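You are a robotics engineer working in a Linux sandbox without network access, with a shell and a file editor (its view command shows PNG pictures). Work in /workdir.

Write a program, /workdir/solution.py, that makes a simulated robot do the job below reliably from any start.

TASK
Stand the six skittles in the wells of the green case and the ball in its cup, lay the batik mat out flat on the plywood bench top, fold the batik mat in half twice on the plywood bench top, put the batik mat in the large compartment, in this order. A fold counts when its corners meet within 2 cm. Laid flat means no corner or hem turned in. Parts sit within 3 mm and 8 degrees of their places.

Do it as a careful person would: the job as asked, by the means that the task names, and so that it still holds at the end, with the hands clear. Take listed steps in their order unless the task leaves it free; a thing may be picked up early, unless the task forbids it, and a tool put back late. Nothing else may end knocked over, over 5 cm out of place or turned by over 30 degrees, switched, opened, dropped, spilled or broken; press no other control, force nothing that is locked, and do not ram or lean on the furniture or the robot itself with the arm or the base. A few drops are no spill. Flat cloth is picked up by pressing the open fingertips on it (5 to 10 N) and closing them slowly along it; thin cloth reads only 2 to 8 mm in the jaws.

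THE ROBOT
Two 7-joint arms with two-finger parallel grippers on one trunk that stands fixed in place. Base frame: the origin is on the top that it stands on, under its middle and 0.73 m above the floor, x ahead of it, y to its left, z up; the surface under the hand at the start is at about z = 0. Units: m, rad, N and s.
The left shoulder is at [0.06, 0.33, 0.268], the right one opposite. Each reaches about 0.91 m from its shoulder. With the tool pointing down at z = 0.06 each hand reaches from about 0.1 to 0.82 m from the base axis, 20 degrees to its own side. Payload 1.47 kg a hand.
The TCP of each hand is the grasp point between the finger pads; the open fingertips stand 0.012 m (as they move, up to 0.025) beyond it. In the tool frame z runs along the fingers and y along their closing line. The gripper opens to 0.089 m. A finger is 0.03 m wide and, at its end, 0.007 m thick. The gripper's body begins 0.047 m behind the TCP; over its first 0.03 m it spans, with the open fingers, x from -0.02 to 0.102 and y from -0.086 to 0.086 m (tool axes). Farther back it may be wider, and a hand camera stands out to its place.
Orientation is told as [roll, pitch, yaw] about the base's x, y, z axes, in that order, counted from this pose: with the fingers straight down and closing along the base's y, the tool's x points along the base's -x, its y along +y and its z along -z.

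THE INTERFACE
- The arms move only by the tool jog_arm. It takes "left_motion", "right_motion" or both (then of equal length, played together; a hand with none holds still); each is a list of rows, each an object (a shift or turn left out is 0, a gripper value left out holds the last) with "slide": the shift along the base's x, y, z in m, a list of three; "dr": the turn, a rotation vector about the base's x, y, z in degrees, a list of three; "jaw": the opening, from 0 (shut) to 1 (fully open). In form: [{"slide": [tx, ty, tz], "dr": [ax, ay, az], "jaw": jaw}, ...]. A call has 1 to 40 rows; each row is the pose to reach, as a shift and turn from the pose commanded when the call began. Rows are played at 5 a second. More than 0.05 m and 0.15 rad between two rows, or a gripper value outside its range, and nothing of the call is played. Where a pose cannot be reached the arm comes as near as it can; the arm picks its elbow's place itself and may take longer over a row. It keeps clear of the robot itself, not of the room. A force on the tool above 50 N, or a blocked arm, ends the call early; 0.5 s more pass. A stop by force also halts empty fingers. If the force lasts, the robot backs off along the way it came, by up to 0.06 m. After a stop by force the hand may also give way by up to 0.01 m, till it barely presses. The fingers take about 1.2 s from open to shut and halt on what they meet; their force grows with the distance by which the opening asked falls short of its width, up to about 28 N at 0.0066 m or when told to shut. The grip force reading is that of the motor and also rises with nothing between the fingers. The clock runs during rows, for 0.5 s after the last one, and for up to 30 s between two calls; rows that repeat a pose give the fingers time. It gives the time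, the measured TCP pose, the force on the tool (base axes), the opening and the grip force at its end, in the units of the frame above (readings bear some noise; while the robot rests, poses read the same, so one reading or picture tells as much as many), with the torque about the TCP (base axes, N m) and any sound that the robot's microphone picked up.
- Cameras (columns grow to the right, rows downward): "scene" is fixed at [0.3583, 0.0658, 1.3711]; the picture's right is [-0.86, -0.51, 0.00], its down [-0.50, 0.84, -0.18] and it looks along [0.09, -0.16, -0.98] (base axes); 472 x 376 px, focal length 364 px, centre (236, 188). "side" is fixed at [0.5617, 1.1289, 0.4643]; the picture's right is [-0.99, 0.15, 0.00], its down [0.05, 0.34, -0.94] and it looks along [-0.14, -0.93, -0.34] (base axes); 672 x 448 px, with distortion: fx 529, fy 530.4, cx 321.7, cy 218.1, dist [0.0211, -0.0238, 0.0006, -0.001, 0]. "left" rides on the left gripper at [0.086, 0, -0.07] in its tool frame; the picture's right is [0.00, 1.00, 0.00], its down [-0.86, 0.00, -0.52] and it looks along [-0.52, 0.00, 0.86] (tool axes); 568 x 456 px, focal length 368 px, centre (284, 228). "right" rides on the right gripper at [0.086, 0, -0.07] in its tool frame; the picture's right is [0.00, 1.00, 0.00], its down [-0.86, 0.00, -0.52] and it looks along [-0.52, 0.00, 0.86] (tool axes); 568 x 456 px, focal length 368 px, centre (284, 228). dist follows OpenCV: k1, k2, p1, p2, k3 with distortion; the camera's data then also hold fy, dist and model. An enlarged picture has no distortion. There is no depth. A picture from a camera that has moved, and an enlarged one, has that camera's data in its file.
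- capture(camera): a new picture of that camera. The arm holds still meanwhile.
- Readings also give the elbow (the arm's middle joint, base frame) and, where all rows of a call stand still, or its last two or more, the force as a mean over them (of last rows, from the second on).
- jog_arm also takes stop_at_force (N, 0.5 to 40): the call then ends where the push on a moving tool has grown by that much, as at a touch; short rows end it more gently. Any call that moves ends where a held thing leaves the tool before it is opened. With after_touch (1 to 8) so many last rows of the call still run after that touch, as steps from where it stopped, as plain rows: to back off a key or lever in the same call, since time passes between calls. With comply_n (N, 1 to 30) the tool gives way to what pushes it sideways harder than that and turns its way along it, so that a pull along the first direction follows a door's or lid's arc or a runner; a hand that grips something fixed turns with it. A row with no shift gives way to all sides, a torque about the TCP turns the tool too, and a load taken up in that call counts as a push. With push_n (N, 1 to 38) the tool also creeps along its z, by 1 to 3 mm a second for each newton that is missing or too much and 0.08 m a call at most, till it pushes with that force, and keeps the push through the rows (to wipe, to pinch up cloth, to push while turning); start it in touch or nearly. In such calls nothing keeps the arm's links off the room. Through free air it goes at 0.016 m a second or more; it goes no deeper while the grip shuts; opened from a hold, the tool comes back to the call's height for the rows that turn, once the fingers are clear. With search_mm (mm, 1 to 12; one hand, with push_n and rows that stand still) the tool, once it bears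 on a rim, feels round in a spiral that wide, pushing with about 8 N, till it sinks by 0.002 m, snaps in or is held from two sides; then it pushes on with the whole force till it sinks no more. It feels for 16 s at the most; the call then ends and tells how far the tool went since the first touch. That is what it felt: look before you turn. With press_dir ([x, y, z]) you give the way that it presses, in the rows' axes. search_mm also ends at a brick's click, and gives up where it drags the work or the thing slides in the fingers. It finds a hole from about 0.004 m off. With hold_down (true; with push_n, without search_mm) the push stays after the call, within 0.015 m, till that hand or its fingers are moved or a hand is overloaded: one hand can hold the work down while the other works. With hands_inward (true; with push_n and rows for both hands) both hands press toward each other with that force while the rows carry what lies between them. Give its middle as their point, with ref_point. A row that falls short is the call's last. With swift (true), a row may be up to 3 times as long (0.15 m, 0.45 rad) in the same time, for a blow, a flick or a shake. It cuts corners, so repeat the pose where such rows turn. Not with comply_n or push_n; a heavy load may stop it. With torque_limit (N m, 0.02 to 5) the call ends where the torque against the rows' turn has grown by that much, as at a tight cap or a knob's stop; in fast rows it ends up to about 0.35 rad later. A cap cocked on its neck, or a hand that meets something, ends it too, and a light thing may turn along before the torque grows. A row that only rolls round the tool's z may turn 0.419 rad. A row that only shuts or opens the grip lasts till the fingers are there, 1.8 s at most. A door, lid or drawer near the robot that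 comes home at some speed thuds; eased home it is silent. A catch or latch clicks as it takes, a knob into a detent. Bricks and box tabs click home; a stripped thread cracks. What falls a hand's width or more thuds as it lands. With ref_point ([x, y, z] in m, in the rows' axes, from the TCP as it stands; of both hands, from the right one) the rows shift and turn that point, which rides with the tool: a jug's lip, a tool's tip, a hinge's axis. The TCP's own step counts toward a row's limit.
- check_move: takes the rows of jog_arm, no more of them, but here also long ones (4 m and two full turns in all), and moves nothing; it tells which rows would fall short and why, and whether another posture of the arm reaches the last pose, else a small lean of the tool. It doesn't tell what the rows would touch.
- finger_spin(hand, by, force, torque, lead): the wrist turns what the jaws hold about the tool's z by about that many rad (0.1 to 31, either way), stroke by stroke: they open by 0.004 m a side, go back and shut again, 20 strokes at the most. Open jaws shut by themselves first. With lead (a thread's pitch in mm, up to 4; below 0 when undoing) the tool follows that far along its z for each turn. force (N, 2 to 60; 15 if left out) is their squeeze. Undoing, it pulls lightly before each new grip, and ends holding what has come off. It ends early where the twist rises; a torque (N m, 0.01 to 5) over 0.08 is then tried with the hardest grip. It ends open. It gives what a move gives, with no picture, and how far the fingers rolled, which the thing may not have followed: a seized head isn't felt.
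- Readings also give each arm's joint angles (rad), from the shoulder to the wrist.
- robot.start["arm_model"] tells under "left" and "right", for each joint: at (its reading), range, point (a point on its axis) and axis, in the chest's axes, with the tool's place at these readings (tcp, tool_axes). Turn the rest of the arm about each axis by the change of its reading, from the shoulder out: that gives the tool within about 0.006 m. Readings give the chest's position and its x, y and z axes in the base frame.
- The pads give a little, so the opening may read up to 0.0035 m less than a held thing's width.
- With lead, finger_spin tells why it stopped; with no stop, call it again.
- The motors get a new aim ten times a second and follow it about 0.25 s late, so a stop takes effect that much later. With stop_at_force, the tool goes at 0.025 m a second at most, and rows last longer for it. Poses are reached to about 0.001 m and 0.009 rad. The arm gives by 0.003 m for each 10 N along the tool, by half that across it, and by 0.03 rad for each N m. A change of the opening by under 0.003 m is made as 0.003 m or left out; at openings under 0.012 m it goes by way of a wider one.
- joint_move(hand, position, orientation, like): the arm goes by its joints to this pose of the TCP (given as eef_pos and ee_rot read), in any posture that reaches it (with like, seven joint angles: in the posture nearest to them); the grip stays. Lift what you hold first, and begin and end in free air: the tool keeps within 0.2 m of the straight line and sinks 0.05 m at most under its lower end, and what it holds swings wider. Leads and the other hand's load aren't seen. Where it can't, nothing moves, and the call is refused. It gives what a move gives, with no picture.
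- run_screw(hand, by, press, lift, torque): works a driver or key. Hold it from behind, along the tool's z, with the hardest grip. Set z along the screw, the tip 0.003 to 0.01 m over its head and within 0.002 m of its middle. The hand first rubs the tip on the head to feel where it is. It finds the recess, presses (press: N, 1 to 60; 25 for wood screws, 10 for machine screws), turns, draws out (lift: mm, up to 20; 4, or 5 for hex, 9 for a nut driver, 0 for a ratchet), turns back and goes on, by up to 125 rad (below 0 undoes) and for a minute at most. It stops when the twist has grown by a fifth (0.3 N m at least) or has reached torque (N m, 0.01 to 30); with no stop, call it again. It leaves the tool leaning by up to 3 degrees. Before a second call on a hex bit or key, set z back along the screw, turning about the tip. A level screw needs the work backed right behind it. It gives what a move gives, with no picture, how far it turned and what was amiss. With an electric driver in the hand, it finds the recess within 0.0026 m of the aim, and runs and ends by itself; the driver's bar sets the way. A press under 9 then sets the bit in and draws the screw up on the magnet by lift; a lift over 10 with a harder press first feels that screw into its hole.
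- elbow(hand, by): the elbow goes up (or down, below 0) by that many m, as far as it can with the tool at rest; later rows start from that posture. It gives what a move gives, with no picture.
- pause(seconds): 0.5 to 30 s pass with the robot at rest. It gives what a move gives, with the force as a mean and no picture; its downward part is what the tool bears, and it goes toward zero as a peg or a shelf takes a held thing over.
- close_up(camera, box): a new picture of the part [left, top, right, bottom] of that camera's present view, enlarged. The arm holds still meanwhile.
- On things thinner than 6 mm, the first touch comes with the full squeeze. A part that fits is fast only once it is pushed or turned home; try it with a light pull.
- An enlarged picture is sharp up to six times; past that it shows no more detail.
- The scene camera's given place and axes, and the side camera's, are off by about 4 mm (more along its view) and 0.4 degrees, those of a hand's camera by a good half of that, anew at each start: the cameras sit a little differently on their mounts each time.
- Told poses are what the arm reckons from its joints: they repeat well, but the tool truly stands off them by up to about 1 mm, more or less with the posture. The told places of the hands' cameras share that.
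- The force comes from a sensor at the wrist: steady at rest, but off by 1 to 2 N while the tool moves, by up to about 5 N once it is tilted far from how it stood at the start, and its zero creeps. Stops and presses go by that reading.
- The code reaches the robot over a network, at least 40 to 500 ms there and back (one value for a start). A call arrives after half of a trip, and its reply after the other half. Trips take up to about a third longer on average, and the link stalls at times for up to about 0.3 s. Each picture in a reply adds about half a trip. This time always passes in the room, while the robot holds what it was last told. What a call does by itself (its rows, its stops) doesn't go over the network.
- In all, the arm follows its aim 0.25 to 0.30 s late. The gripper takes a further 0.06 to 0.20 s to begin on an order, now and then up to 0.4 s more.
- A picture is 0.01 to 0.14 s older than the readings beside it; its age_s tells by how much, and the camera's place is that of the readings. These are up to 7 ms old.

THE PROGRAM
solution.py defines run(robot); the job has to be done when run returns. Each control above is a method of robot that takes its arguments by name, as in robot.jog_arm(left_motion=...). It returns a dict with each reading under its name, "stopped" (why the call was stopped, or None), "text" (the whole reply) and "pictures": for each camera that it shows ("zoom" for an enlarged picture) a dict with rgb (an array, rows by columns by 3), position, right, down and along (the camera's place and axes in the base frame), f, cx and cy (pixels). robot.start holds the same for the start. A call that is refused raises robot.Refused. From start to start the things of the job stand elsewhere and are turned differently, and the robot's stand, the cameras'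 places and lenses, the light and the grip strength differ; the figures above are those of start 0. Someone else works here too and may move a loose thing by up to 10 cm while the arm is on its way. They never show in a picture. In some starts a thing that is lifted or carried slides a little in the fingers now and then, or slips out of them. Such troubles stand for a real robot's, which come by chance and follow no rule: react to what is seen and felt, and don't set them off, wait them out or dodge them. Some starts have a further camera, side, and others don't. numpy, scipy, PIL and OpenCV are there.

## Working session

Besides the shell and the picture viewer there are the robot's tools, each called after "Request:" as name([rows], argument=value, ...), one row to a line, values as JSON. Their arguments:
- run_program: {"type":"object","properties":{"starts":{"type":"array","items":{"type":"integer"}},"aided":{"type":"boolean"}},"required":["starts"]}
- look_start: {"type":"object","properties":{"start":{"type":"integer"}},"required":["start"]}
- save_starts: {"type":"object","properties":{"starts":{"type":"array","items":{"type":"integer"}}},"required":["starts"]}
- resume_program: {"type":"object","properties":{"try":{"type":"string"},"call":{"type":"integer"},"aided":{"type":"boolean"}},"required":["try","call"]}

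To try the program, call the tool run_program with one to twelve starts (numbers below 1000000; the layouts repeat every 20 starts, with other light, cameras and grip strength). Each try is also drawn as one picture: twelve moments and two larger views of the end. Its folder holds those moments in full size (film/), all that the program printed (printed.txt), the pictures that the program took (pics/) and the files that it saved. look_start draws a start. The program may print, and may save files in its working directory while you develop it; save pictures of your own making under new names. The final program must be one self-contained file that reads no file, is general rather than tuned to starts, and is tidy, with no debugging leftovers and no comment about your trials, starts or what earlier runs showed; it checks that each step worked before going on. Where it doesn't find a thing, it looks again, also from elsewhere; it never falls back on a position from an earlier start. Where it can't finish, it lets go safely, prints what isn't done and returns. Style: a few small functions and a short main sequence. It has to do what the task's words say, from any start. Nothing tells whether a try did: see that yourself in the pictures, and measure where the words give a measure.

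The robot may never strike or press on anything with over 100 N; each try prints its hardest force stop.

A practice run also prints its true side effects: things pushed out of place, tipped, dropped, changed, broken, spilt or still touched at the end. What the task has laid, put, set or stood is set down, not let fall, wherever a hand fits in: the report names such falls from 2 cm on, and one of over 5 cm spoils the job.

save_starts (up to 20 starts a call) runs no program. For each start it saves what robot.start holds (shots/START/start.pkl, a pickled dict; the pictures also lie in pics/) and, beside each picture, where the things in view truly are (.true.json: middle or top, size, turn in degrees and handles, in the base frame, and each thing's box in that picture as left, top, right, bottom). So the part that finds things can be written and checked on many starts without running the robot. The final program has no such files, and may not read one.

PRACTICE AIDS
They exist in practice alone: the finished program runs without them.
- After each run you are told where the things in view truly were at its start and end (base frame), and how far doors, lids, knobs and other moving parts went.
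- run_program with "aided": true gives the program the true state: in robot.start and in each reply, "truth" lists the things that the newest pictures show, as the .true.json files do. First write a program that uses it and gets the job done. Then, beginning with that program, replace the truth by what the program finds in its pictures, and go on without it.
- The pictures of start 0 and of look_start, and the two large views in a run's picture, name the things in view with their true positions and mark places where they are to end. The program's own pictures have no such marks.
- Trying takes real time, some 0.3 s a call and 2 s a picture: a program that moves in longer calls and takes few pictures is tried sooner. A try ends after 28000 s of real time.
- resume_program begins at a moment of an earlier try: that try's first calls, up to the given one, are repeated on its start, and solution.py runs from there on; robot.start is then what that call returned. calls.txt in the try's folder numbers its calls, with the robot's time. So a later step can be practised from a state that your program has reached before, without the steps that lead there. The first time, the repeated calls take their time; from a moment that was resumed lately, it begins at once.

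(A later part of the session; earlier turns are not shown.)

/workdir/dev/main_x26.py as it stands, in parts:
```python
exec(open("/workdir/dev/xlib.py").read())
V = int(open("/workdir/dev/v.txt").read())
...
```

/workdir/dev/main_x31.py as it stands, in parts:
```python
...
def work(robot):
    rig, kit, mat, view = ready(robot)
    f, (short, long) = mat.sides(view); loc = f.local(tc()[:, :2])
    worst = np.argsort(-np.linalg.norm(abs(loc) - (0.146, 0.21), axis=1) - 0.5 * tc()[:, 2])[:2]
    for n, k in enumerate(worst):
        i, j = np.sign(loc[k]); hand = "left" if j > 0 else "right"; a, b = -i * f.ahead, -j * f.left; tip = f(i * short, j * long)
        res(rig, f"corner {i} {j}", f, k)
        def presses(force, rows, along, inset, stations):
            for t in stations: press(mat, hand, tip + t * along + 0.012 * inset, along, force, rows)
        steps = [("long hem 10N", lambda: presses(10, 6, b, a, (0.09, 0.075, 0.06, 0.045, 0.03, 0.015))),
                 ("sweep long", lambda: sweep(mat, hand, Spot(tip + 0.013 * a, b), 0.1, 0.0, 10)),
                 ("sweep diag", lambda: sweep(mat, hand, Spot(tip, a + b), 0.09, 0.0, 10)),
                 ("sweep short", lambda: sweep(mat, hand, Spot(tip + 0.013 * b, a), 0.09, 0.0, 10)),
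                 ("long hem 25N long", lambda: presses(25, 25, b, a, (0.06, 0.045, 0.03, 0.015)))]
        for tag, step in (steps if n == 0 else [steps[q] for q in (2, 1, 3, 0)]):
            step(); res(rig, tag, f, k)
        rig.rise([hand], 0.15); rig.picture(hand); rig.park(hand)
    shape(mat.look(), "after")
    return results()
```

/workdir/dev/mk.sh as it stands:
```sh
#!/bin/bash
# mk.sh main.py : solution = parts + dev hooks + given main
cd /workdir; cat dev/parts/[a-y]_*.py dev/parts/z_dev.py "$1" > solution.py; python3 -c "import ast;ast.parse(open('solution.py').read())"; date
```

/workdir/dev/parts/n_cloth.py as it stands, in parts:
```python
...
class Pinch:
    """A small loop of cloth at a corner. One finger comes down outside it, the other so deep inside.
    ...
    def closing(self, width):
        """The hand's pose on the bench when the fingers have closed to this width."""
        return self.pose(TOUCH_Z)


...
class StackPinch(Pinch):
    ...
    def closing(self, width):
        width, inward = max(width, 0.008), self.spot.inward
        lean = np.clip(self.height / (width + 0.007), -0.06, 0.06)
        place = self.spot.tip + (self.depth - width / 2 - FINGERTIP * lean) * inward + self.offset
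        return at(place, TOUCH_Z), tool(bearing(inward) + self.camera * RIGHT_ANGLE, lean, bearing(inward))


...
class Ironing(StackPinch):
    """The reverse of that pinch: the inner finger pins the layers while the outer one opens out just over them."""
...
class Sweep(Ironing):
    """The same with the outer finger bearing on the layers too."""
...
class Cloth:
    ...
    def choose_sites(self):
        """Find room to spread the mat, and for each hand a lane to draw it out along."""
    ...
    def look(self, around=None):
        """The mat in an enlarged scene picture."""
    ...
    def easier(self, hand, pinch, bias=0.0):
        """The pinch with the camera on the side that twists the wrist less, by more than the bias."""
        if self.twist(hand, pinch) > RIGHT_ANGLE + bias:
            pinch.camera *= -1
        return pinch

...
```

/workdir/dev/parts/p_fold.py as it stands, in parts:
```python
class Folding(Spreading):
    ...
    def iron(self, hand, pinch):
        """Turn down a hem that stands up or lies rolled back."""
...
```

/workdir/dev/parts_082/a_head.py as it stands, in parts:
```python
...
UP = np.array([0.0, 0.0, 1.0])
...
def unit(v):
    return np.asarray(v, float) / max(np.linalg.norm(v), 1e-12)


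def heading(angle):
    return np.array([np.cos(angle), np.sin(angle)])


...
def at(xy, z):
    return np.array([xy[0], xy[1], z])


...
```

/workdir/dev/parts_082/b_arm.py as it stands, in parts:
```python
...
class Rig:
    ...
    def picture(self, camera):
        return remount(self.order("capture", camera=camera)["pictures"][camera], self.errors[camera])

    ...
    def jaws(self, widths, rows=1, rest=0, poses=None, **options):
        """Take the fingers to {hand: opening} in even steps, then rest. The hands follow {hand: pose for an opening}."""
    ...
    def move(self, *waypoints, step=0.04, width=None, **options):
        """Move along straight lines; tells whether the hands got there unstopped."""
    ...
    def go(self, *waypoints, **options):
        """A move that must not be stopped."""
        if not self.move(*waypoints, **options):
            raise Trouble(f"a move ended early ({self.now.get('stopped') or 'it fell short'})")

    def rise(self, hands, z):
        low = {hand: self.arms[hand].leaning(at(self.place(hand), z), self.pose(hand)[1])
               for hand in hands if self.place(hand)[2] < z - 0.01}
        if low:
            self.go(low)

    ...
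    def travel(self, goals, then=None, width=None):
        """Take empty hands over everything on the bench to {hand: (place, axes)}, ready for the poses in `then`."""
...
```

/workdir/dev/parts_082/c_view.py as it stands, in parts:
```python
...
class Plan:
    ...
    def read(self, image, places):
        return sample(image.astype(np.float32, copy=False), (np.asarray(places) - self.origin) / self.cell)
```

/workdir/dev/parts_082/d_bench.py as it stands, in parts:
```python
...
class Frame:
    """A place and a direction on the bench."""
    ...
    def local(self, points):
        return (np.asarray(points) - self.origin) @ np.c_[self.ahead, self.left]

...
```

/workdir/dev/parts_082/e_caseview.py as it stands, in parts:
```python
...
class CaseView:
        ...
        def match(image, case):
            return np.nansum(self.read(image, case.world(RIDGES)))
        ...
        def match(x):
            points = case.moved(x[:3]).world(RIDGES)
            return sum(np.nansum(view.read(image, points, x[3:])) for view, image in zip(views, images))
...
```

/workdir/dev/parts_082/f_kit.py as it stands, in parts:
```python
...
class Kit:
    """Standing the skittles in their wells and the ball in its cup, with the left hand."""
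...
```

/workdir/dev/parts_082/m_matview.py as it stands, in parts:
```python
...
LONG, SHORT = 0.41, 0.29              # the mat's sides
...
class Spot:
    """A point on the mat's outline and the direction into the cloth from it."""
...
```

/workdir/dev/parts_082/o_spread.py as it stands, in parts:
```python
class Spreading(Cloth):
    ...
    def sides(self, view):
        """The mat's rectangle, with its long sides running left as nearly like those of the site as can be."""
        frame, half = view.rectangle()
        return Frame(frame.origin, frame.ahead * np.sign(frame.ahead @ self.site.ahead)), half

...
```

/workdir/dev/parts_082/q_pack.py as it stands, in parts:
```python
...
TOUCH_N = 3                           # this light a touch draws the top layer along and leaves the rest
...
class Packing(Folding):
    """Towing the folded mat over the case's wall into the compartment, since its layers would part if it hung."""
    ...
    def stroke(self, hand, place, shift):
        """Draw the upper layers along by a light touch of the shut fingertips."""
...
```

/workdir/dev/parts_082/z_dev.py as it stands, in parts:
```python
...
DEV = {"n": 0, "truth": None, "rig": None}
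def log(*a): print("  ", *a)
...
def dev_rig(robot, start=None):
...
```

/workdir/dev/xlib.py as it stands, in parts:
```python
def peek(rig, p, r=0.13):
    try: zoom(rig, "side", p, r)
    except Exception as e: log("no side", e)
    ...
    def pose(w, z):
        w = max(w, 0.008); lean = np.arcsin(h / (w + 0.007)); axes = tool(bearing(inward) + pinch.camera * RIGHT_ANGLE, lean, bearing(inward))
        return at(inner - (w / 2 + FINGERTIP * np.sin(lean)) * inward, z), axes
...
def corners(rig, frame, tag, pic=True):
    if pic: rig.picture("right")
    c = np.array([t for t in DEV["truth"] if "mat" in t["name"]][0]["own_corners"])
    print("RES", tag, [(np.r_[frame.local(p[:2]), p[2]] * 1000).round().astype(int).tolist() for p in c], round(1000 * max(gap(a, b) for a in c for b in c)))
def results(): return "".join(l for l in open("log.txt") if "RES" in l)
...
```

View /workdir/dev/m1.png

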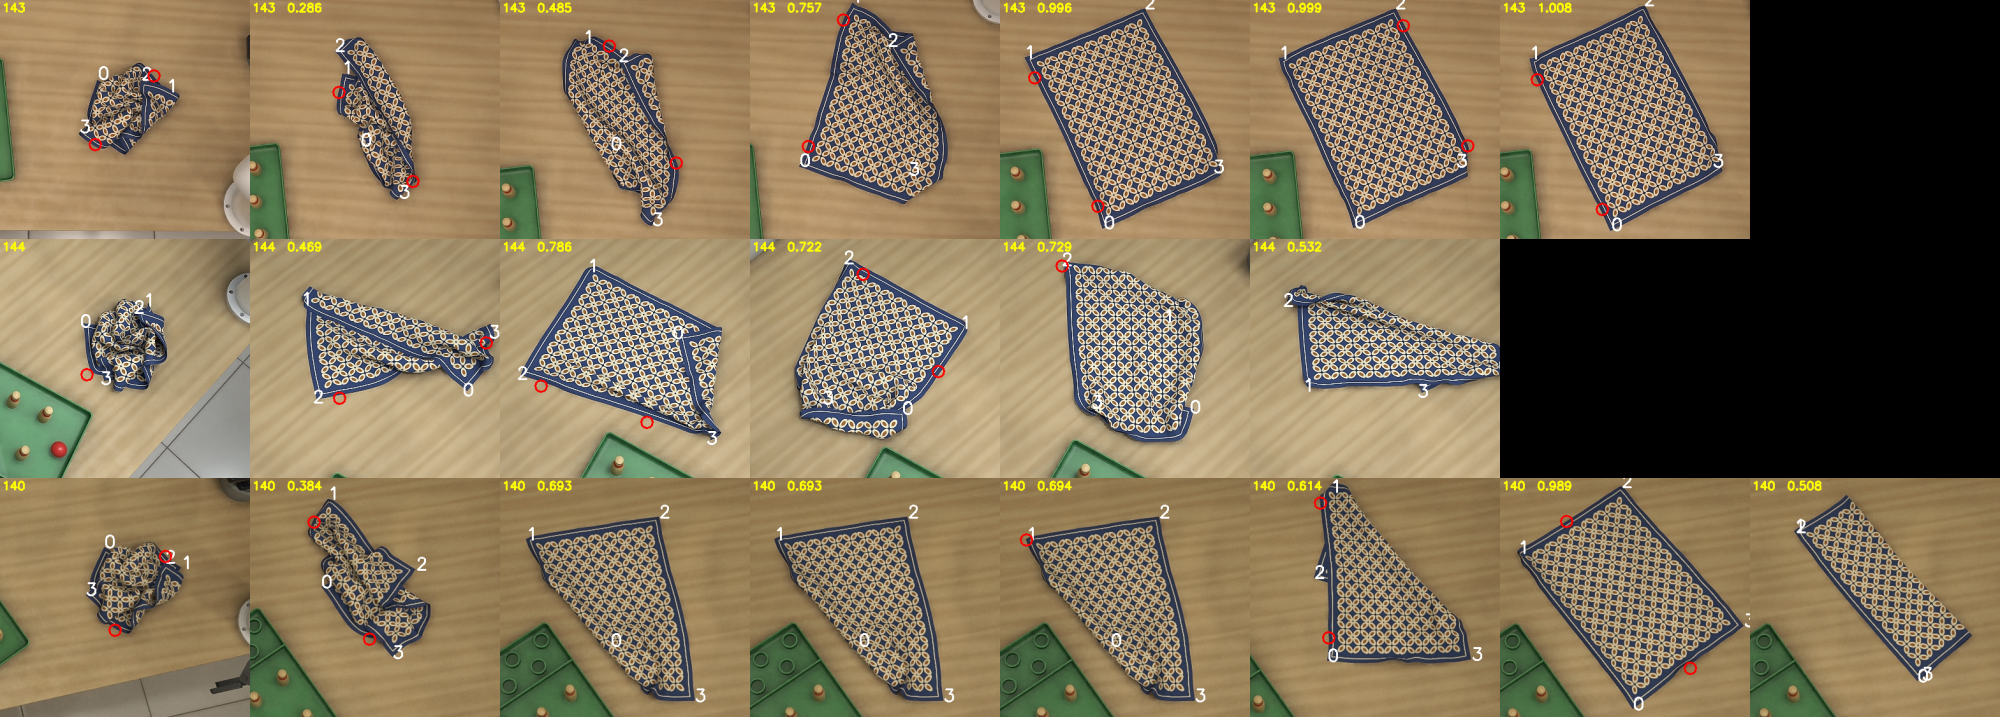

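```bash
cd /workdir; grep -E "^   (spread|take|span)|MAT  " runs/083_start143/log.txt | cut -c1-210 | tail -42; cat dev/pics.py; ls runs/083_start143/pics | tail -20
```

```text
   MAT  [[0.391, 0.056, 0.001], [0.235, 0.086, 0.001], [0.296, 0.063, 0.032], [0.433, 0.177, 0.001]] open 0.22 top 0.066 {}
   take left [0.4   0.206] -> [0.399 0.203] -123 1.0 True
   take right [0.267 0.048] -> [0.263 0.049] 40 1.0 True
   span 0.33590055075870295
   MAT  [[0.435, 0.013, 0.001], [0.474, -0.15, 0.001], [0.491, -0.201, 0.003], [0.355, 0.124, 0.001]] open 0.3 top 0.052 {}
   spread sides [124 344] area 0.286 flaws [12 54 49  7] 62 true [[62, 50, 1], [23, -113, 1], [15, -166, 3], [42, 185, 1]] gaps [ 54 137 168 221 299 352]
   take left [0.322 0.09 ] -> [0.325 0.09 ] -43 0.56 True
   take right [ 0.482 -0.105] -> [ 0.481 -0.106] 169 1.0 True
   span 0.39231194220925775
   MAT  [[0.445, -0.026, 0.001], [0.504, -0.255, 0.039], [0.428, -0.219, 0.019], [0.36, 0.134, 0.001]] open 0.49 top 0.041 {}
   spread sides [191 388] area 0.485 flaws [57 13 26 90] 69 true [[24, 63, 1], [41, -173, 39], [-28, -124, 19], [-31, 235, 1]] gaps [ 86 181 195 240 360 417]
   take left [0.307 0.003] -> [0.307 0.003] 22 1.0 True
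   take right [ 0.445 -0.264] -> [ 0.448 -0.263] 59 1.0 True
   span 0.3500547100097355
   MAT  [[0.392, 0.003, 0.013], [0.522, -0.208, 0.273], [0.431, -0.162, 0.276], [0.319, 0.068, 0.182]] open 0.21 top 0.302 {}
   MAT  [[0.509, 0.057, 0.001], [0.394, -0.311, 0.018], [0.316, -0.21, 0.008], [0.279, 0.077, 0.001]] open 0.74 top 0.032 {}
   spread sides [289 397] area 0.757 flaws [ 13   5  47 132] 99 true [[-150, -185, 1], [-138, 200, 18], [-35, 124, 8], [77, -143, 1]] gaps [128 231 289 330 386 405]
   take left [0.493 0.014] -> [0.491 0.014] 163 1.0 True
   take right [ 0.413 -0.276] -> [ 0.413 -0.276] 157 1.0 False
   span 0.334140778714601
   MAT  [[0.327, 0.113, 0.278], [0.493, -0.235, 0.303], [0.497, -0.263, 0.023], [0.352, 0.11, 0.013]] open 0.08 top 0.303 {}
   MAT  [[0.477, 0.175, 0.001], [0.651, -0.194, 0.009], [0.386, -0.315, 0.001], [0.245, 0.059, 0.001]] open 0.97 top 0.014 {}
   spread sides [289 409] area 0.996 flaws [ 6 22  4  2] 18 true [[148, 203, 1], [150, -205, 9], [-141, -202, 1], [-111, 196, 1]] gaps [259 291 400 408 478 498]
   take left [0.493 0.13 ] -> [0.489 0.13 ] -158 1.0 True
   take right [ 0.632 -0.16 ] -> [ 0.628 -0.152] -153 1.0 True
   span 0.3232451237064528
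   MAT  [[0.332, 0.108, 0.276], [0.5, -0.262, 0.292], [0.491, -0.26, 0.005], [0.353, 0.105, 0.014]] open 0.08 top 0.292 {}
   MAT  [[0.479, 0.17, 0.001], [0.644, -0.195, 0.021], [0.387, -0.322, 0.001], [0.262, 0.042, 0.002]] open 0.97 top 0.021 {}
   spread sides [291 410] area 0.999 flaws [ 5 28  4  1] 23 true [[148, 204, 1], [142, -197, 21], [-144, -203, 1], [-103, 180, 2]] gaps [252 287 385 401 450 501]
   take left [ 0.238 -0.006] -> [ 0.236 -0.004] 12 1.0 True
   take right [ 0.369 -0.281] -> [ 0.369 -0.28 ] 25 1.0 True
   span 0.31165920490176446
   MAT  [[0.328, 0.134, 0.036], [0.51, -0.226, 0.011], [0.493, -0.264, 0.274], [0.338, 0.1, 0.257]] open 0.11 top 0.291 {}
   MAT  [[0.439, 0.179, 0.001], [0.616, -0.191, 0.021], [0.362, -0.325, 0.001], [0.223, 0.046, 0.001]] open 0.99 top 0.021 {}
   spread sides [292 413] area 1.008 flaws [ 1 25  7  0] 20 true [[144, 211, 1], [140, -200, 21], [-147, -208, 1], [-109, 186, 1]] gaps [254 288 396 411 459 510]
   take left [0.459 0.139] -> [0.457 0.136] -152 1.0 True
   take right [ 0.6   -0.151] -> [ 0.6   -0.149] -154 1.0 False
   span 0.3215659341410405
   MAT  [[0.329, 0.108, 0.277], [0.484, -0.26, 0.302], [0.494, -0.275, 0.009], [0.342, 0.104, 0.017]] open 0.07 top 0.302 {}
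"""pics(run): list of (call index, file, following log lines)"""
from devlib import *
def pics(run):
    L=open(run+'/log.txt').read().split('\n'); files=sorted(f for f in glob.glob(run+'/pics/*.png') if '/000_' not in f)
    idx=[i for i,l in enumerate(L) if l.startswith('#') and ' pic ' in l]
    out=[]
    for i,f in zip(idx,files[len(files)-len(idx):]):
        j=i+1
        while j<len(L) and not L[j].startswith('#'): j+=1
        out.append((f,L[i:j]))
    return out
def tile(ims,cols,path='/workdir/dev/m1.png',size=None):
    if size: ims=[cv2.resize(i,(size,int(size*i.shape[0]/i.shape[1])),interpolation=cv2.INTER_AREA) for i in ims]
    h=max(i.shape[0] for i in ims); w=max(i.shape[1] for i in ims); rows=-(-len(ims)//cols); out=np.zeros((h*rows,w*cols,3),np.uint8)
    for k,i in enumerate(ims): out[k//cols*h:k//cols*h+i.shape[0],k%cols*w:k%cols*w+i.shape[1]]=i
    cv2.imwrite(path,out)
def label(im,t): cv2.putText(im,t,(3,18),0,0.6,(0,255,255),2); return im
161_scene.json
161_scene.png
162_zoom.json
162_zoom.png
163_scene.json
163_scene.png
168_left.json
168_left.png
169_right.json
169_right.png
191_scene.json
191_scene.png
192_zoom.json
192_zoom.png
193_scene.json
193_scene.png
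198_left.json
198_left.png
199_right.json
199_right.png
```

```bash
cd /workdir; cat > dev/t50.py <<'EOF'
import glob,re,sys,numpy as np,collections
D=collections.defaultdict(list)
for run in sorted(glob.glob('/workdir/runs/0[78]*_start*')):
    try: L=open(run+'/log.txt').read().split('\n')
    except: continue
    s=int(run.split('start')[1]); out=[]
    for l in L:
        m=re.match(r'   (spread|step0) sides \[(\d+) (\d+)\] area ([\d.]+) .* true (\[\[.*\]\]) gaps',l)
        if m and float(m[4])>0.95:
            C=np.array(eval(m[5]),float)
            P=C[:,:2]; sg=np.sign(P); ideal=sg*(145,205)
            # robust shift
            d=P-ideal; sh=np.median(d,0); e=(d-sh)*-sg
            out.append(' '.join('%3d,%3d,%2d|'%(a,b,z) if max(a,b,z)>=8 else '          |' for (a,b),z in zip(e,C[:,2])))
        if l.startswith('   step1'): break
    for o in out[:1]+out[1:][-1:]: D[s%20].append(run.split('/')[-1].replace('_start',' ')+'\t'+o)
for k in sorted(D):
    print('layout',k); print('\n'.join(D[k]))
EOF
python3 dev/t50.py
```

```text
layout 0
078 120	          |  12,  8, 1|           |           |
078 120	          |           |           |           |
080 0	          |   0,  7, 8|   0, -2, 9|           |
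083 140	          |  11, -1, 1|           |           |
layout 1
078 121	          |           |           |           |
078 121	          |           |           |           |
083 141	          |           |           |   0,  3,11|
layout 2
078 122	  1,  2,24|   9, 23, 1|           |   4,  9, 1|
078 122	          |   6, 15, 1|           |           |
080 2	          |   3, 14,24|  12, -1, 1|           |
080 2	          |   1,  2,11|           |           |
083 142	          |           |           |   8, 16, 1|
layout 3
078 123	          |  10, 25,11|           |           |
078 123	          |   0, 11, 8|           |           |
083 143	          |   0,  1, 9|           |  29,  8, 1|
083 143	          |   3,  4,21|           |  37, 20, 1|
layout 5
079 5	          |           |           |   5,  9,14|
079 5	          |           |           |   5,  8,14|
080 5	          |   0,  4,11|           |           |
080 5	          |           |           |           |
083 145	          |           |           |           |
layout 6
083 146	  5,  1, 9|           |           |           |
layout 7
080 7	  1,  5,14|           |           |           |
080 7	  1,  3,10|           |           |           |
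083 147	          |           |           |   3,  0,13|
layout 8
081 128	          |           |           |           |
083 148	          |   6, 22,20|           |           |
layout 9
080 9	          |   3,  5,11|           |   2,  4,21|
081 129	          |  -1,  7,10|           |  -1,  1,14|
083 149	          |   0,  1, 8|           |           |
layout 10
080 10	          |           |           |           |
083 150	 47, 75, 5|           |           |           |
083 150	          |           |           |           |
layout 11
081 131	          |   0,  1, 8|           |           |
083 151	          |   4,  6,13|           |           |
layout 12
078 112	          |           |           |           |
078 112	          |           |           |           |
081 132	          |           |           |   7, 13,18|
081 132	          |           |           |  11, 21,24|
layout 13
078 113	          |   1,  8, 7|   5,  1,12|  -4,  9, 1|
078 113	          |           |   1,  0, 9|           |
081 133	          |           |   1, 12,19|  -1, 10, 5|
layout 14
078 114	          |  18, 21,19|           |  13, 20,10|
078 114	 14, -2, 1|  22, 22,27|  14, -2, 1|  23, 44, 1|
081 134	          |   4, 11, 1|           |   3,  5,17|
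layout 15
078 115	          |   6,  6,13|           |           |
078 115	          |   3,  5,11|           |           |
081 135	 -4,  0,14|  20, 16, 1|           |           |
081 135	 -4,  0,13|           |           |           |
layout 16
078 116	          |   9, 18, 1|           |  27, 33, 1|
078 116	          |   9, 15, 1|           |   8, 10,10|
081 136	          |   2,  9, 1|           |  15, 13,31|
081 136	          |   1, 10, 1|           |   3,  5,23|
layout 17
078 117	 -2, 10, 2|  -1, 14,12|           |           |
078 117	          |   0, 11,10|           |           |
081 137	          |           |           |           |
layout 18
078 118	  0,  9, 1|           |           |   0,  1,16|
078 118	          |           |   5, -1, 8|  -1, -1,10|
081 138	          |  14, 50, 1|           |  53, 69, 1|
081 138	          |           |           |  10,  9, 1|
layout 19
078 119	  5, -1,13|  12, 16, 1|           |  27, 22,17|
078 119	          |  10, 20, 5|           |  10, 13,18|
081 139	 -2, 17,22|           |           |  14, -1, 9|
081 139	 -3, -1, 8|           |           |   0,  3,14|
```

```bash
cd /workdir; cat > dev/t51.py <<'EOF'
import glob,re,sys,numpy as np,collections
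rows=[]
for run in sorted(glob.glob('/workdir/runs/0[78]*_start*')):
    if int(run.split('/')[-1][:3])<79: continue
    try: L=open(run+'/log.txt').read().split('\n')
    except: continue
    C=None; ds={1:[],3:[]}; kink=None; first=None
    for l in L:
        m=re.match(r'   MAT\s+(\[\[.*?\]\])',l)
        if m:
            C=np.array(eval(m[1])); first=C if first is None else first
        m=re.match(r'   take (\w+) \[.*?\] -> \[\s*(\S+)\s+(\S+)\s*\]',l)
        if m and C is not None:
            p=np.array([float(m[2]),float(m[3])])
            for k in ds:
                d=np.linalg.norm(C[k,:2]-p)*1000
                if d<90: ds[k].append(int(d))
        m=re.match(r'   (spread|step0) sides \[(\d+) (\d+)\] area ([\d.]+) .* true (\[\[.*\]\]) gaps',l)
        if m and float(m[4])>0.97:
            Q=np.array(eval(m[5]),float); P=Q[:,:2]; sg=np.sign(P); d=P-sg*(145,205); e=(d-np.median(d,0))*-sg
            kink={k:(int(np.hypot(*np.maximum(e[k],0))),int(Q[k,2]),list(ds[k])) for k in ds}
        if l.startswith('   step0') and kink and 'take' in l: break
        if l.startswith('   middle') or l.startswith('   step1'): break
    if kink:
        for k in kink: rows.append((np.hypot(kink[k][0],kink[k][1]),run.split('/')[-1],k,*kink[k],int(first[k,2]*1000)))
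for r in sorted(rows): print('%3d'%r[0],*r[1:])
EOF
python3 dev/t51.py
```

```text
  1 080_start2 3 0 1 [55, 50] 1
  1 081_start128 3 0 1 [33, 43, 44] 1
  1 081_start132 1 0 1 [49, 87, 50, 51] 1
  1 081_start137 1 0 1 [31] 20
  1 081_start139 1 0 1 [42, 39, 50] 12
  1 083_start140 3 0 1 [60, 1] 1
  1 083_start147 1 0 1 [72, 26, 26, 47] 2
  1 083_start148 3 0 1 [35, 54] 1
  1 083_start150 3 0 1 [80, 49] 1
  1 081_start138 1 1 1 [67, 70, 59, 49, 46, 49, 46, 45] 1
  1 083_start141 1 1 1 [42] 7
  1 083_start146 1 1 1 [56] 9
  2 080_start7 3 0 2 [70, 55, 42] 3
  2 083_start150 1 0 2 [72, 43] 1
  2 079_start5 1 2 1 [5, 8, 52] 2
  2 080_start5 3 2 1 [52] 1
  2 081_start131 3 2 1 [74, 45] 22
  2 081_start135 3 2 1 [61, 67, 70, 63, 46] 1
  2 083_start145 1 2 1 [54, 55] 2
  2 080_start5 1 2 2 [39] 2
  3 080_start10 3 0 3 [] 1
  3 081_start137 3 1 3 [74, 48] 14
  4 083_start149 3 4 1 [49, 49, 45] 1
  5 081_start135 1 5 1 [53, 16, 80, 48] 2
  6 080_start10 1 6 1 [71, 49, 40] 1
  6 083_start146 3 6 1 [38, 65] 3
  6 081_start133 1 4 5 [50, 15, 83] 2
  7 080_start7 1 7 1 [29, 38, 55] 2
  7 083_start142 1 7 1 [59, 51] 4
  7 083_start145 3 7 1 [42] 1
  7 083_start151 3 7 1 [55, 57] 22
  7 080_start0 3 5 6 [87, 80, 45] 1
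  8 081_start128 1 4 7 [43, 17, 67] 22
  8 081_start131 1 1 8 [25, 63, 79] 2
  8 083_start149 1 1 8 [21, 67, 65] 3
 10 081_start136 1 10 1 [58, 48, 57] 1
 10 080_start0 1 7 8 [49, 71] 5
 11 081_start134 1 11 1 [34, 23, 5, 37] 7
 11 083_start140 1 11 1 [43, 63, 0, 34] 5
 11 080_start2 1 2 11 [64, 48, 43, 47] 4
 11 081_start133 3 10 5 [42, 26, 56] 1
 11 083_start141 3 3 11 [47] 3
 12 081_start129 1 7 10 [44, 55, 49] 3
 12 080_start9 1 6 11 [3, 47] 3
 13 081_start138 3 13 1 [31, 50, 15, 41, 47, 53, 66, 34] 8
 13 083_start147 3 3 13 [23, 43] 3
 14 081_start129 3 1 14 [45, 49] 1
 14 081_start139 3 3 14 [28, 25, 43] 7
 14 083_start151 1 7 13 [32, 74] 2
 16 079_start5 3 9 14 [4, 40, 41] 1
 18 081_start134 3 6 17 [48, 25, 49, 2] 1
 18 083_start142 3 18 1 [59] 1
 21 080_start9 3 5 21 [2, 12] 1
 21 083_start143 1 5 21 [46, 44, 56, 39, 47] 1
 23 081_start136 3 6 23 [62, 79, 70, 31] 1
 29 083_start148 1 22 20 [38, 34, 27] 22
 33 081_start132 3 24 24 [36, 12, 39, 39] 1
 42 083_start143 3 42 1 [42, 45, 52] 1
```

```bash
cd /workdir; cat dev/xlib.py | head -31; for s in 148 143; do grep -n -B4 "^   spread" runs/083_start$s/log.txt | grep "^[0-9]*-#" | tail -2 | cut -c1-120; grep -c refused runs/083_start$s/log.txt; done; grep -E "^ *(99|10[0-9]) " runs/083_start148/calls.txt | cut -c1-100;  grep -E "^ *(16[0-9]) " runs/083_start143/calls.txt | cut -c1-100
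```

```text
def peek(rig, p, r=0.13):
    try: zoom(rig, "side", p, r)
    except Exception as e: log("no side", e)
def play(rig, hand, poses, widths, **options):
    place, axes = rig.pose(hand)
    rows = [{"slide": (p - place).tolist(), "dr": np.degrees(turn_between(axes, rot)).tolist(), "jaw": float(np.clip(w / FULL_OPENING, 0, 1))} for (p, rot), w in zip(poses, widths)]
    r = rig.order("jog_arm", **{hand + "_motion": rows}, **options)
    log("moment", np.round(np.array(r[hand + "_moment"]) @ rig.pose(hand)[1], 3))
    return not r["stopped"]
def gather(mat, hand, pinch, h, force=7, margin=0.009):
    rig = mat.rig; inward = pinch.spot.inward
    rig.travel({hand: pinch.pose(0.17)}, {hand: [pinch.pose(z) for z in (0.1, 0.02, 0.1, 0.17)]}, 0.04)
    pinch.spot = mat.look_from(hand, pinch.spot, pinch.find); inward = pinch.spot.inward
    inner = pinch.spot.tip + pinch.depth * inward
    def pose(w, z):
        w = max(w, 0.008); lean = np.arcsin(h / (w + 0.007)); axes = tool(bearing(inward) + pinch.camera * RIGHT_ANGLE, lean, bearing(inward))
        return at(inner - (w / 2 + FINGERTIP * np.sin(lean)) * inward, z), axes
    w0 = pinch.depth + margin
    rig.go({hand: pose(w0, 0.055)}, {hand: pose(w0, TOUCH_Z + 0.005)}, step=0.03, width=w0)
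    play(rig, hand, [rig.pose(hand)] * 5, [w0] * 5, push_n=force)
    z = rig.place(hand)[2]; ws = list(np.linspace(w0, 0, 11)[1:]) + [0, 0]
    play(rig, hand, [pose(w, z) for w in ws], ws, push_n=force)
    mat.held[hand] = pinch
    rig.move({hand: (at(rig.place(hand), 0.045), pinch.axes(inward))}, width=0.0)
def corners(rig, frame, tag, pic=True):
    if pic: rig.picture("right")
    c = np.array([t for t in DEV["truth"] if "mat" in t["name"]][0]["own_corners"])
    print("RES", tag, [(np.r_[frame.local(p[:2]), p[2]] * 1000).round().astype(int).tolist() for p in c], round(1000 * max(gap(a, b) for a in c for b in c)))
def results(): return "".join(l for l in open("log.txt") if "RES" in l)
def variant():
    n = int(open("/workdir/dev/counter").read()); open("/workdir/dev/counter", "w").write(str(n + 1)); return n
115-#79 pic {'camera': 'scene', 'box': [155, 167, 332, 308]}
156-#108 pic {'camera': 'scene', 'box': [165, 167, 343, 309]}
0
195-#135 pic {'camera': 'scene', 'box': [146, 120, 341, 276]}
234-#162 pic {'camera': 'scene', 'box': [154, 121, 349, 277]}
0
99 206.7 s jog_arm
100 211.9 s jog_arm
101 214.0 s jog_arm
102 215.2 s jog_arm
103 216.4 s elbow
104 217.5 s jog_arm
105 220.4 s joint_move
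106 223.7 s joint_move
107 223.9 s capture
108 224.7 s close_up
109 226.1 s jog_arm
160 301.5 s joint_move
161 301.7 s capture
162 302.5 s close_up
163 302.9 s capture
164 304.3 s jog_arm
165 306.6 s joint_move
166 309.3 s joint_move
167 310.2 s jog_arm
168 310.4 s capture
169 310.6 s capture
```

```bash
cd /workdir; cat > dev/main_x27.py <<'EOF'
exec(open("/workdir/dev/xlib.py").read())
def work(robot):
    rig = dev_rig(robot); kit = Kit(rig); rig.picture("scene")
    t = [t for t in DEV["truth"] if "case" in t["name"]][0]
    kit.case = Frame(t["centre"][:2], heading(np.radians(t["yaw"])))
    self = mat = Packing(rig, kit); mat.choose_sites(); view = mat.look()
    frame, half = self.sides(view)
    def C(): return np.array([t for t in DEV["truth"] if "mat" in t["name"]][0]["own_corners"])
    def rep(tag, hand, k):
        rig.rise([hand], 0.15); rig.picture(hand); peek(rig, C()[k], 0.07); rig.picture("scene"); corners(rig, frame, tag, False)
    def ideal(k):
        sg = np.sign(frame.local(C()[k, :2])); return frame(*(sg * (SHORT / 2, LONG / 2))), -sg[0] * frame.ahead, -sg[1] * frame.left
    corners(rig, frame, "start", False)
    tip, a, b = ideal(1)
    self.iron("right", Ironing(Spot(tip + 0.012 * a, b), 1, 0.075)); rep("iron along", "right", 1)
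    self.iron("right", Sweep(Spot(tip, a + b), 1, 0.08)); rep("sweep diag", "right", 1)
    if DEV["start"] == 143:
        tip, a, b = ideal(3); d = unit(a * 0.6 + b * 0.8)
        for n in (3, 7):
            global TOUCH_N; TOUCH_N = n
            self.stroke("left", tip + 0.024 * a + 0.018 * b, 0.03 * d); rep(f"stroke {n}", "left", 3)
    else:
        p = self.easier("right", Pinch(Spot(tip + 0.012 * a + 0.006 * b, b), 1, 0.036)); p.width = lambda: 0.036
        rig.travel({"right": p.pose(0.06)}, None, 0.012)
        for w in (0.018, 0.008):
            rig.go({"right": (at(tip + 0.012 * a + 0.036 * b, 0.06), p.pose(0)[1])}, width=0.012)
            q = Sweep(Spot(tip + 0.012 * a, b), p.camera, 0.036)
            rig.move({"right": (q.closing(0.012)[0] + 0.004 * UP, q.closing(0.012)[1])}, stop_at_force=10)
            rig.jaws({"right": 0.012}, rest=4, push_n=7)
            rig.jaws({"right": 0.03}, 6, 2, {"right": q.closing}, push_n=7)
            rig.jaws({"right": w}, 6, 2, {"right": q.closing}, push_n=7); peek(rig, C()[1], 0.07)
            rig.jaws({"right": 0.035}, 6, 2, {"right": q.closing}, push_n=7)
            rep(f"overbend {w}", "right", 1)
    return results()
EOF
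dev/mk.sh dev/main_x27.py
```

```text
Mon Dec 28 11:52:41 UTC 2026
```

Request:
resume_program(try="083_start148", call=108, aided=true)

```text
start 148: the program ran to its end; ended at 301 s after 54 calls; force stops 0; side effects: none; picture: runs/084_start148/film.png
truly, at the start (base frame, m): green game case middle [0.733, 0.167, 0.012], turned 45.0 degrees; red ball middle [0.772, 0.276, 0.02], turned 45.0 degrees; wooden skittle middle [0.666, 0.107, 0.041], turned 45.0 degrees; wooden skittle middle [0.71, 0.159, 0.041], turned 45.0 degrees; wooden skittle middle [0.762, 0.203, 0.041], turned 45.0 degrees; wooden skittle middle [0.606, 0.175, 0.041], turned 45.0 degrees; wooden skittle middle [0.658, 0.219, 0.041], turned 45.0 degrees; wooden skittle middle [0.702, 0.27, 0.041], turned 45.0 degrees; batik mat middle [0.406, 0.116, 0.022], its own corners [[0.473, 0.056, 0.001], [0.313, 0.05, 0.022], [0.36, 0.042, 0.047], [0.457, 0.19, 0.001]], 21% lying open; plywood bench top top [0.546, -0.058, 0.0], turned -180.0 degrees; large compartment top [0.699, 0.201, 0.004], turned 45.0 degrees
truly, at the end (base frame, m): green game case middle [0.733, 0.167, 0.012], turned 45.0 degrees; red ball middle [0.772, 0.276, 0.02], turned 45.0 degrees; wooden skittle middle [0.666, 0.107, 0.041], turned 45.0 degrees; wooden skittle middle [0.71, 0.159, 0.041], turned 45.0 degrees; wooden skittle middle [0.762, 0.203, 0.041], turned 45.0 degrees; wooden skittle middle [0.606, 0.175, 0.041], turned 45.0 degrees; wooden skittle middle [0.658, 0.219, 0.041], turned 45.0 degrees; wooden skittle middle [0.702, 0.27, 0.041], turned 45.0 degrees; batik mat middle [0.453, -0.113, 0.002], its own corners [[0.484, 0.134, 0.001], [0.67, -0.217, 0.019], [0.431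, -0.365, 0.001], [0.224, -0.003, 0.001]], 97% lying open; plywood bench top top [0.546, -0.058, 0.0], turned -180.0 degrees; large compartment top [0.699, 0.201, 0.004], turned 45.0 degrees; teal t-shirt middle [0.895, -0.201, 0.032], its own corners (two of the hem, then the upper outer ends) [[0.891, -0.122, 0.001], [0.899, -0.194, 0.001], [0.797, -0.25, 0.001], [0.972, -0.146, 0.001]], the middle of its top edge [0.873, -0.285, 0.005], 20% lying open
RES start [[156, 201, 2], [146, -181, 20], [-137, -204, 1], [-139, 208, 1]] 500
RES iron along [[156, 201, 2], [149, -198, 18], [-137, -204, 1], [-139, 208, 1]] 500
RES sweep diag [[177, 161, 1], [196, -233, 19], [-90, -264, 1], [-117, 151, 1]] 502
RES overbend 0.018 [[177, 162, 1], [196, -235, 20], [-89, -265, 1], [-117, 151, 1]] 503
RES overbend 0.008 [[178, 161, 1], [194, -236, 19], [-85, -267, 1], [-116, 149, 1]] 502
```

Request:
resume_program(try="083_start143", call=162, aided=true)

```text
start 143: the program ran to its end; ended at 367 s after 50 calls; force stops 0; side effects: none; picture: runs/085_start143/film.png
truly, at the start (base frame, m): green game case middle [0.736, 0.163, 0.012], turned 97.0 degrees; red ball middle [0.673, 0.261, 0.02], turned 97.0 degrees; wooden skittle middle [0.743, 0.073, 0.041], turned 97.0 degrees; wooden skittle middle [0.729, 0.14, 0.041], turned 97.0 degrees; wooden skittle middle [0.725, 0.208, 0.041], turned 97.0 degrees; wooden skittle middle [0.653, 0.066, 0.041], turned 97.0 degrees; wooden skittle middle [0.649, 0.134, 0.041], turned 97.0 degrees; wooden skittle middle [0.635, 0.201, 0.041], turned 97.0 degrees; batik mat middle [0.325, 0.119, 0.024], its own corners [[0.391, 0.056, 0.001], [0.235, 0.086, 0.001], [0.296, 0.063, 0.032], [0.433, 0.177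, 0.001]], 22% lying open; plywood bench top top [0.546, -0.058, 0.0], turned -180.0 degrees; large compartment top [0.688, 0.157, 0.004], turned 97.0 degrees
truly, at the end (base frame, m): green game case middle [0.736, 0.163, 0.012], turned 97.0 degrees; red ball middle [0.673, 0.261, 0.02], turned 97.0 degrees; wooden skittle middle [0.743, 0.073, 0.041], turned 97.0 degrees; wooden skittle middle [0.729, 0.14, 0.041], turned 97.0 degrees; wooden skittle middle [0.725, 0.208, 0.041], turned 97.0 degrees; wooden skittle middle [0.653, 0.066, 0.041], turned 97.0 degrees; wooden skittle middle [0.649, 0.134, 0.041], turned 97.0 degrees; wooden skittle middle [0.635, 0.201, 0.041], turned 97.0 degrees; batik mat middle [0.404, -0.076, 0.002], its own corners [[0.44, 0.177, 0.001], [0.627, -0.194, 0.01], [0.365, -0.326, 0.001], [0.255, 0.025, 0.001]], 97% lying open; plywood bench top top [0.546, -0.058, 0.0], turned -180.0 degrees; large compartment top [0.688, 0.157, 0.004], turned 97.0 degrees; teal t-shirt middle [0.895, -0.201, 0.032], its own corners (two of the hem, then the upper outer ends) [[0.891, -0.122, 0.001], [0.899, -0.194, 0.001], [0.797, -0.25, 0.001], [0.972, -0.146, 0.001]], the middle of its top edge [0.873, -0.285, 0.005], 20% lying open; yellow order tray middle [0.181, -0.078, -0.182], turned 180.0 degrees; yellow knob middle [0.251, 0.05, -0.293], turned 180.0 degrees; blue knob middle [0.191, 0.05, -0.293], turned 180.0 degrees; toy kettle middle [0.315, -0.038, -0.283], turned -165.0 degrees
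RES start [[144, 211, 1], [140, -200, 21], [-147, -208, 1], [-109, 186, 1]] 510
RES iron along [[144, 211, 1], [144, -203, 11], [-147, -208, 1], [-109, 186, 1]] 510
RES sweep diag [[144, 208, 1], [149, -207, 10], [-145, -210, 1], [-109, 186, 1]] 509
RES stroke 3 [[144, 208, 1], [149, -207, 10], [-145, -210, 1], [-93, 170, 8]] 509
RES stroke 7 [[144, 208, 1], [149, -207, 10], [-145, -210, 1], [-89, 153, 1]] 509
```

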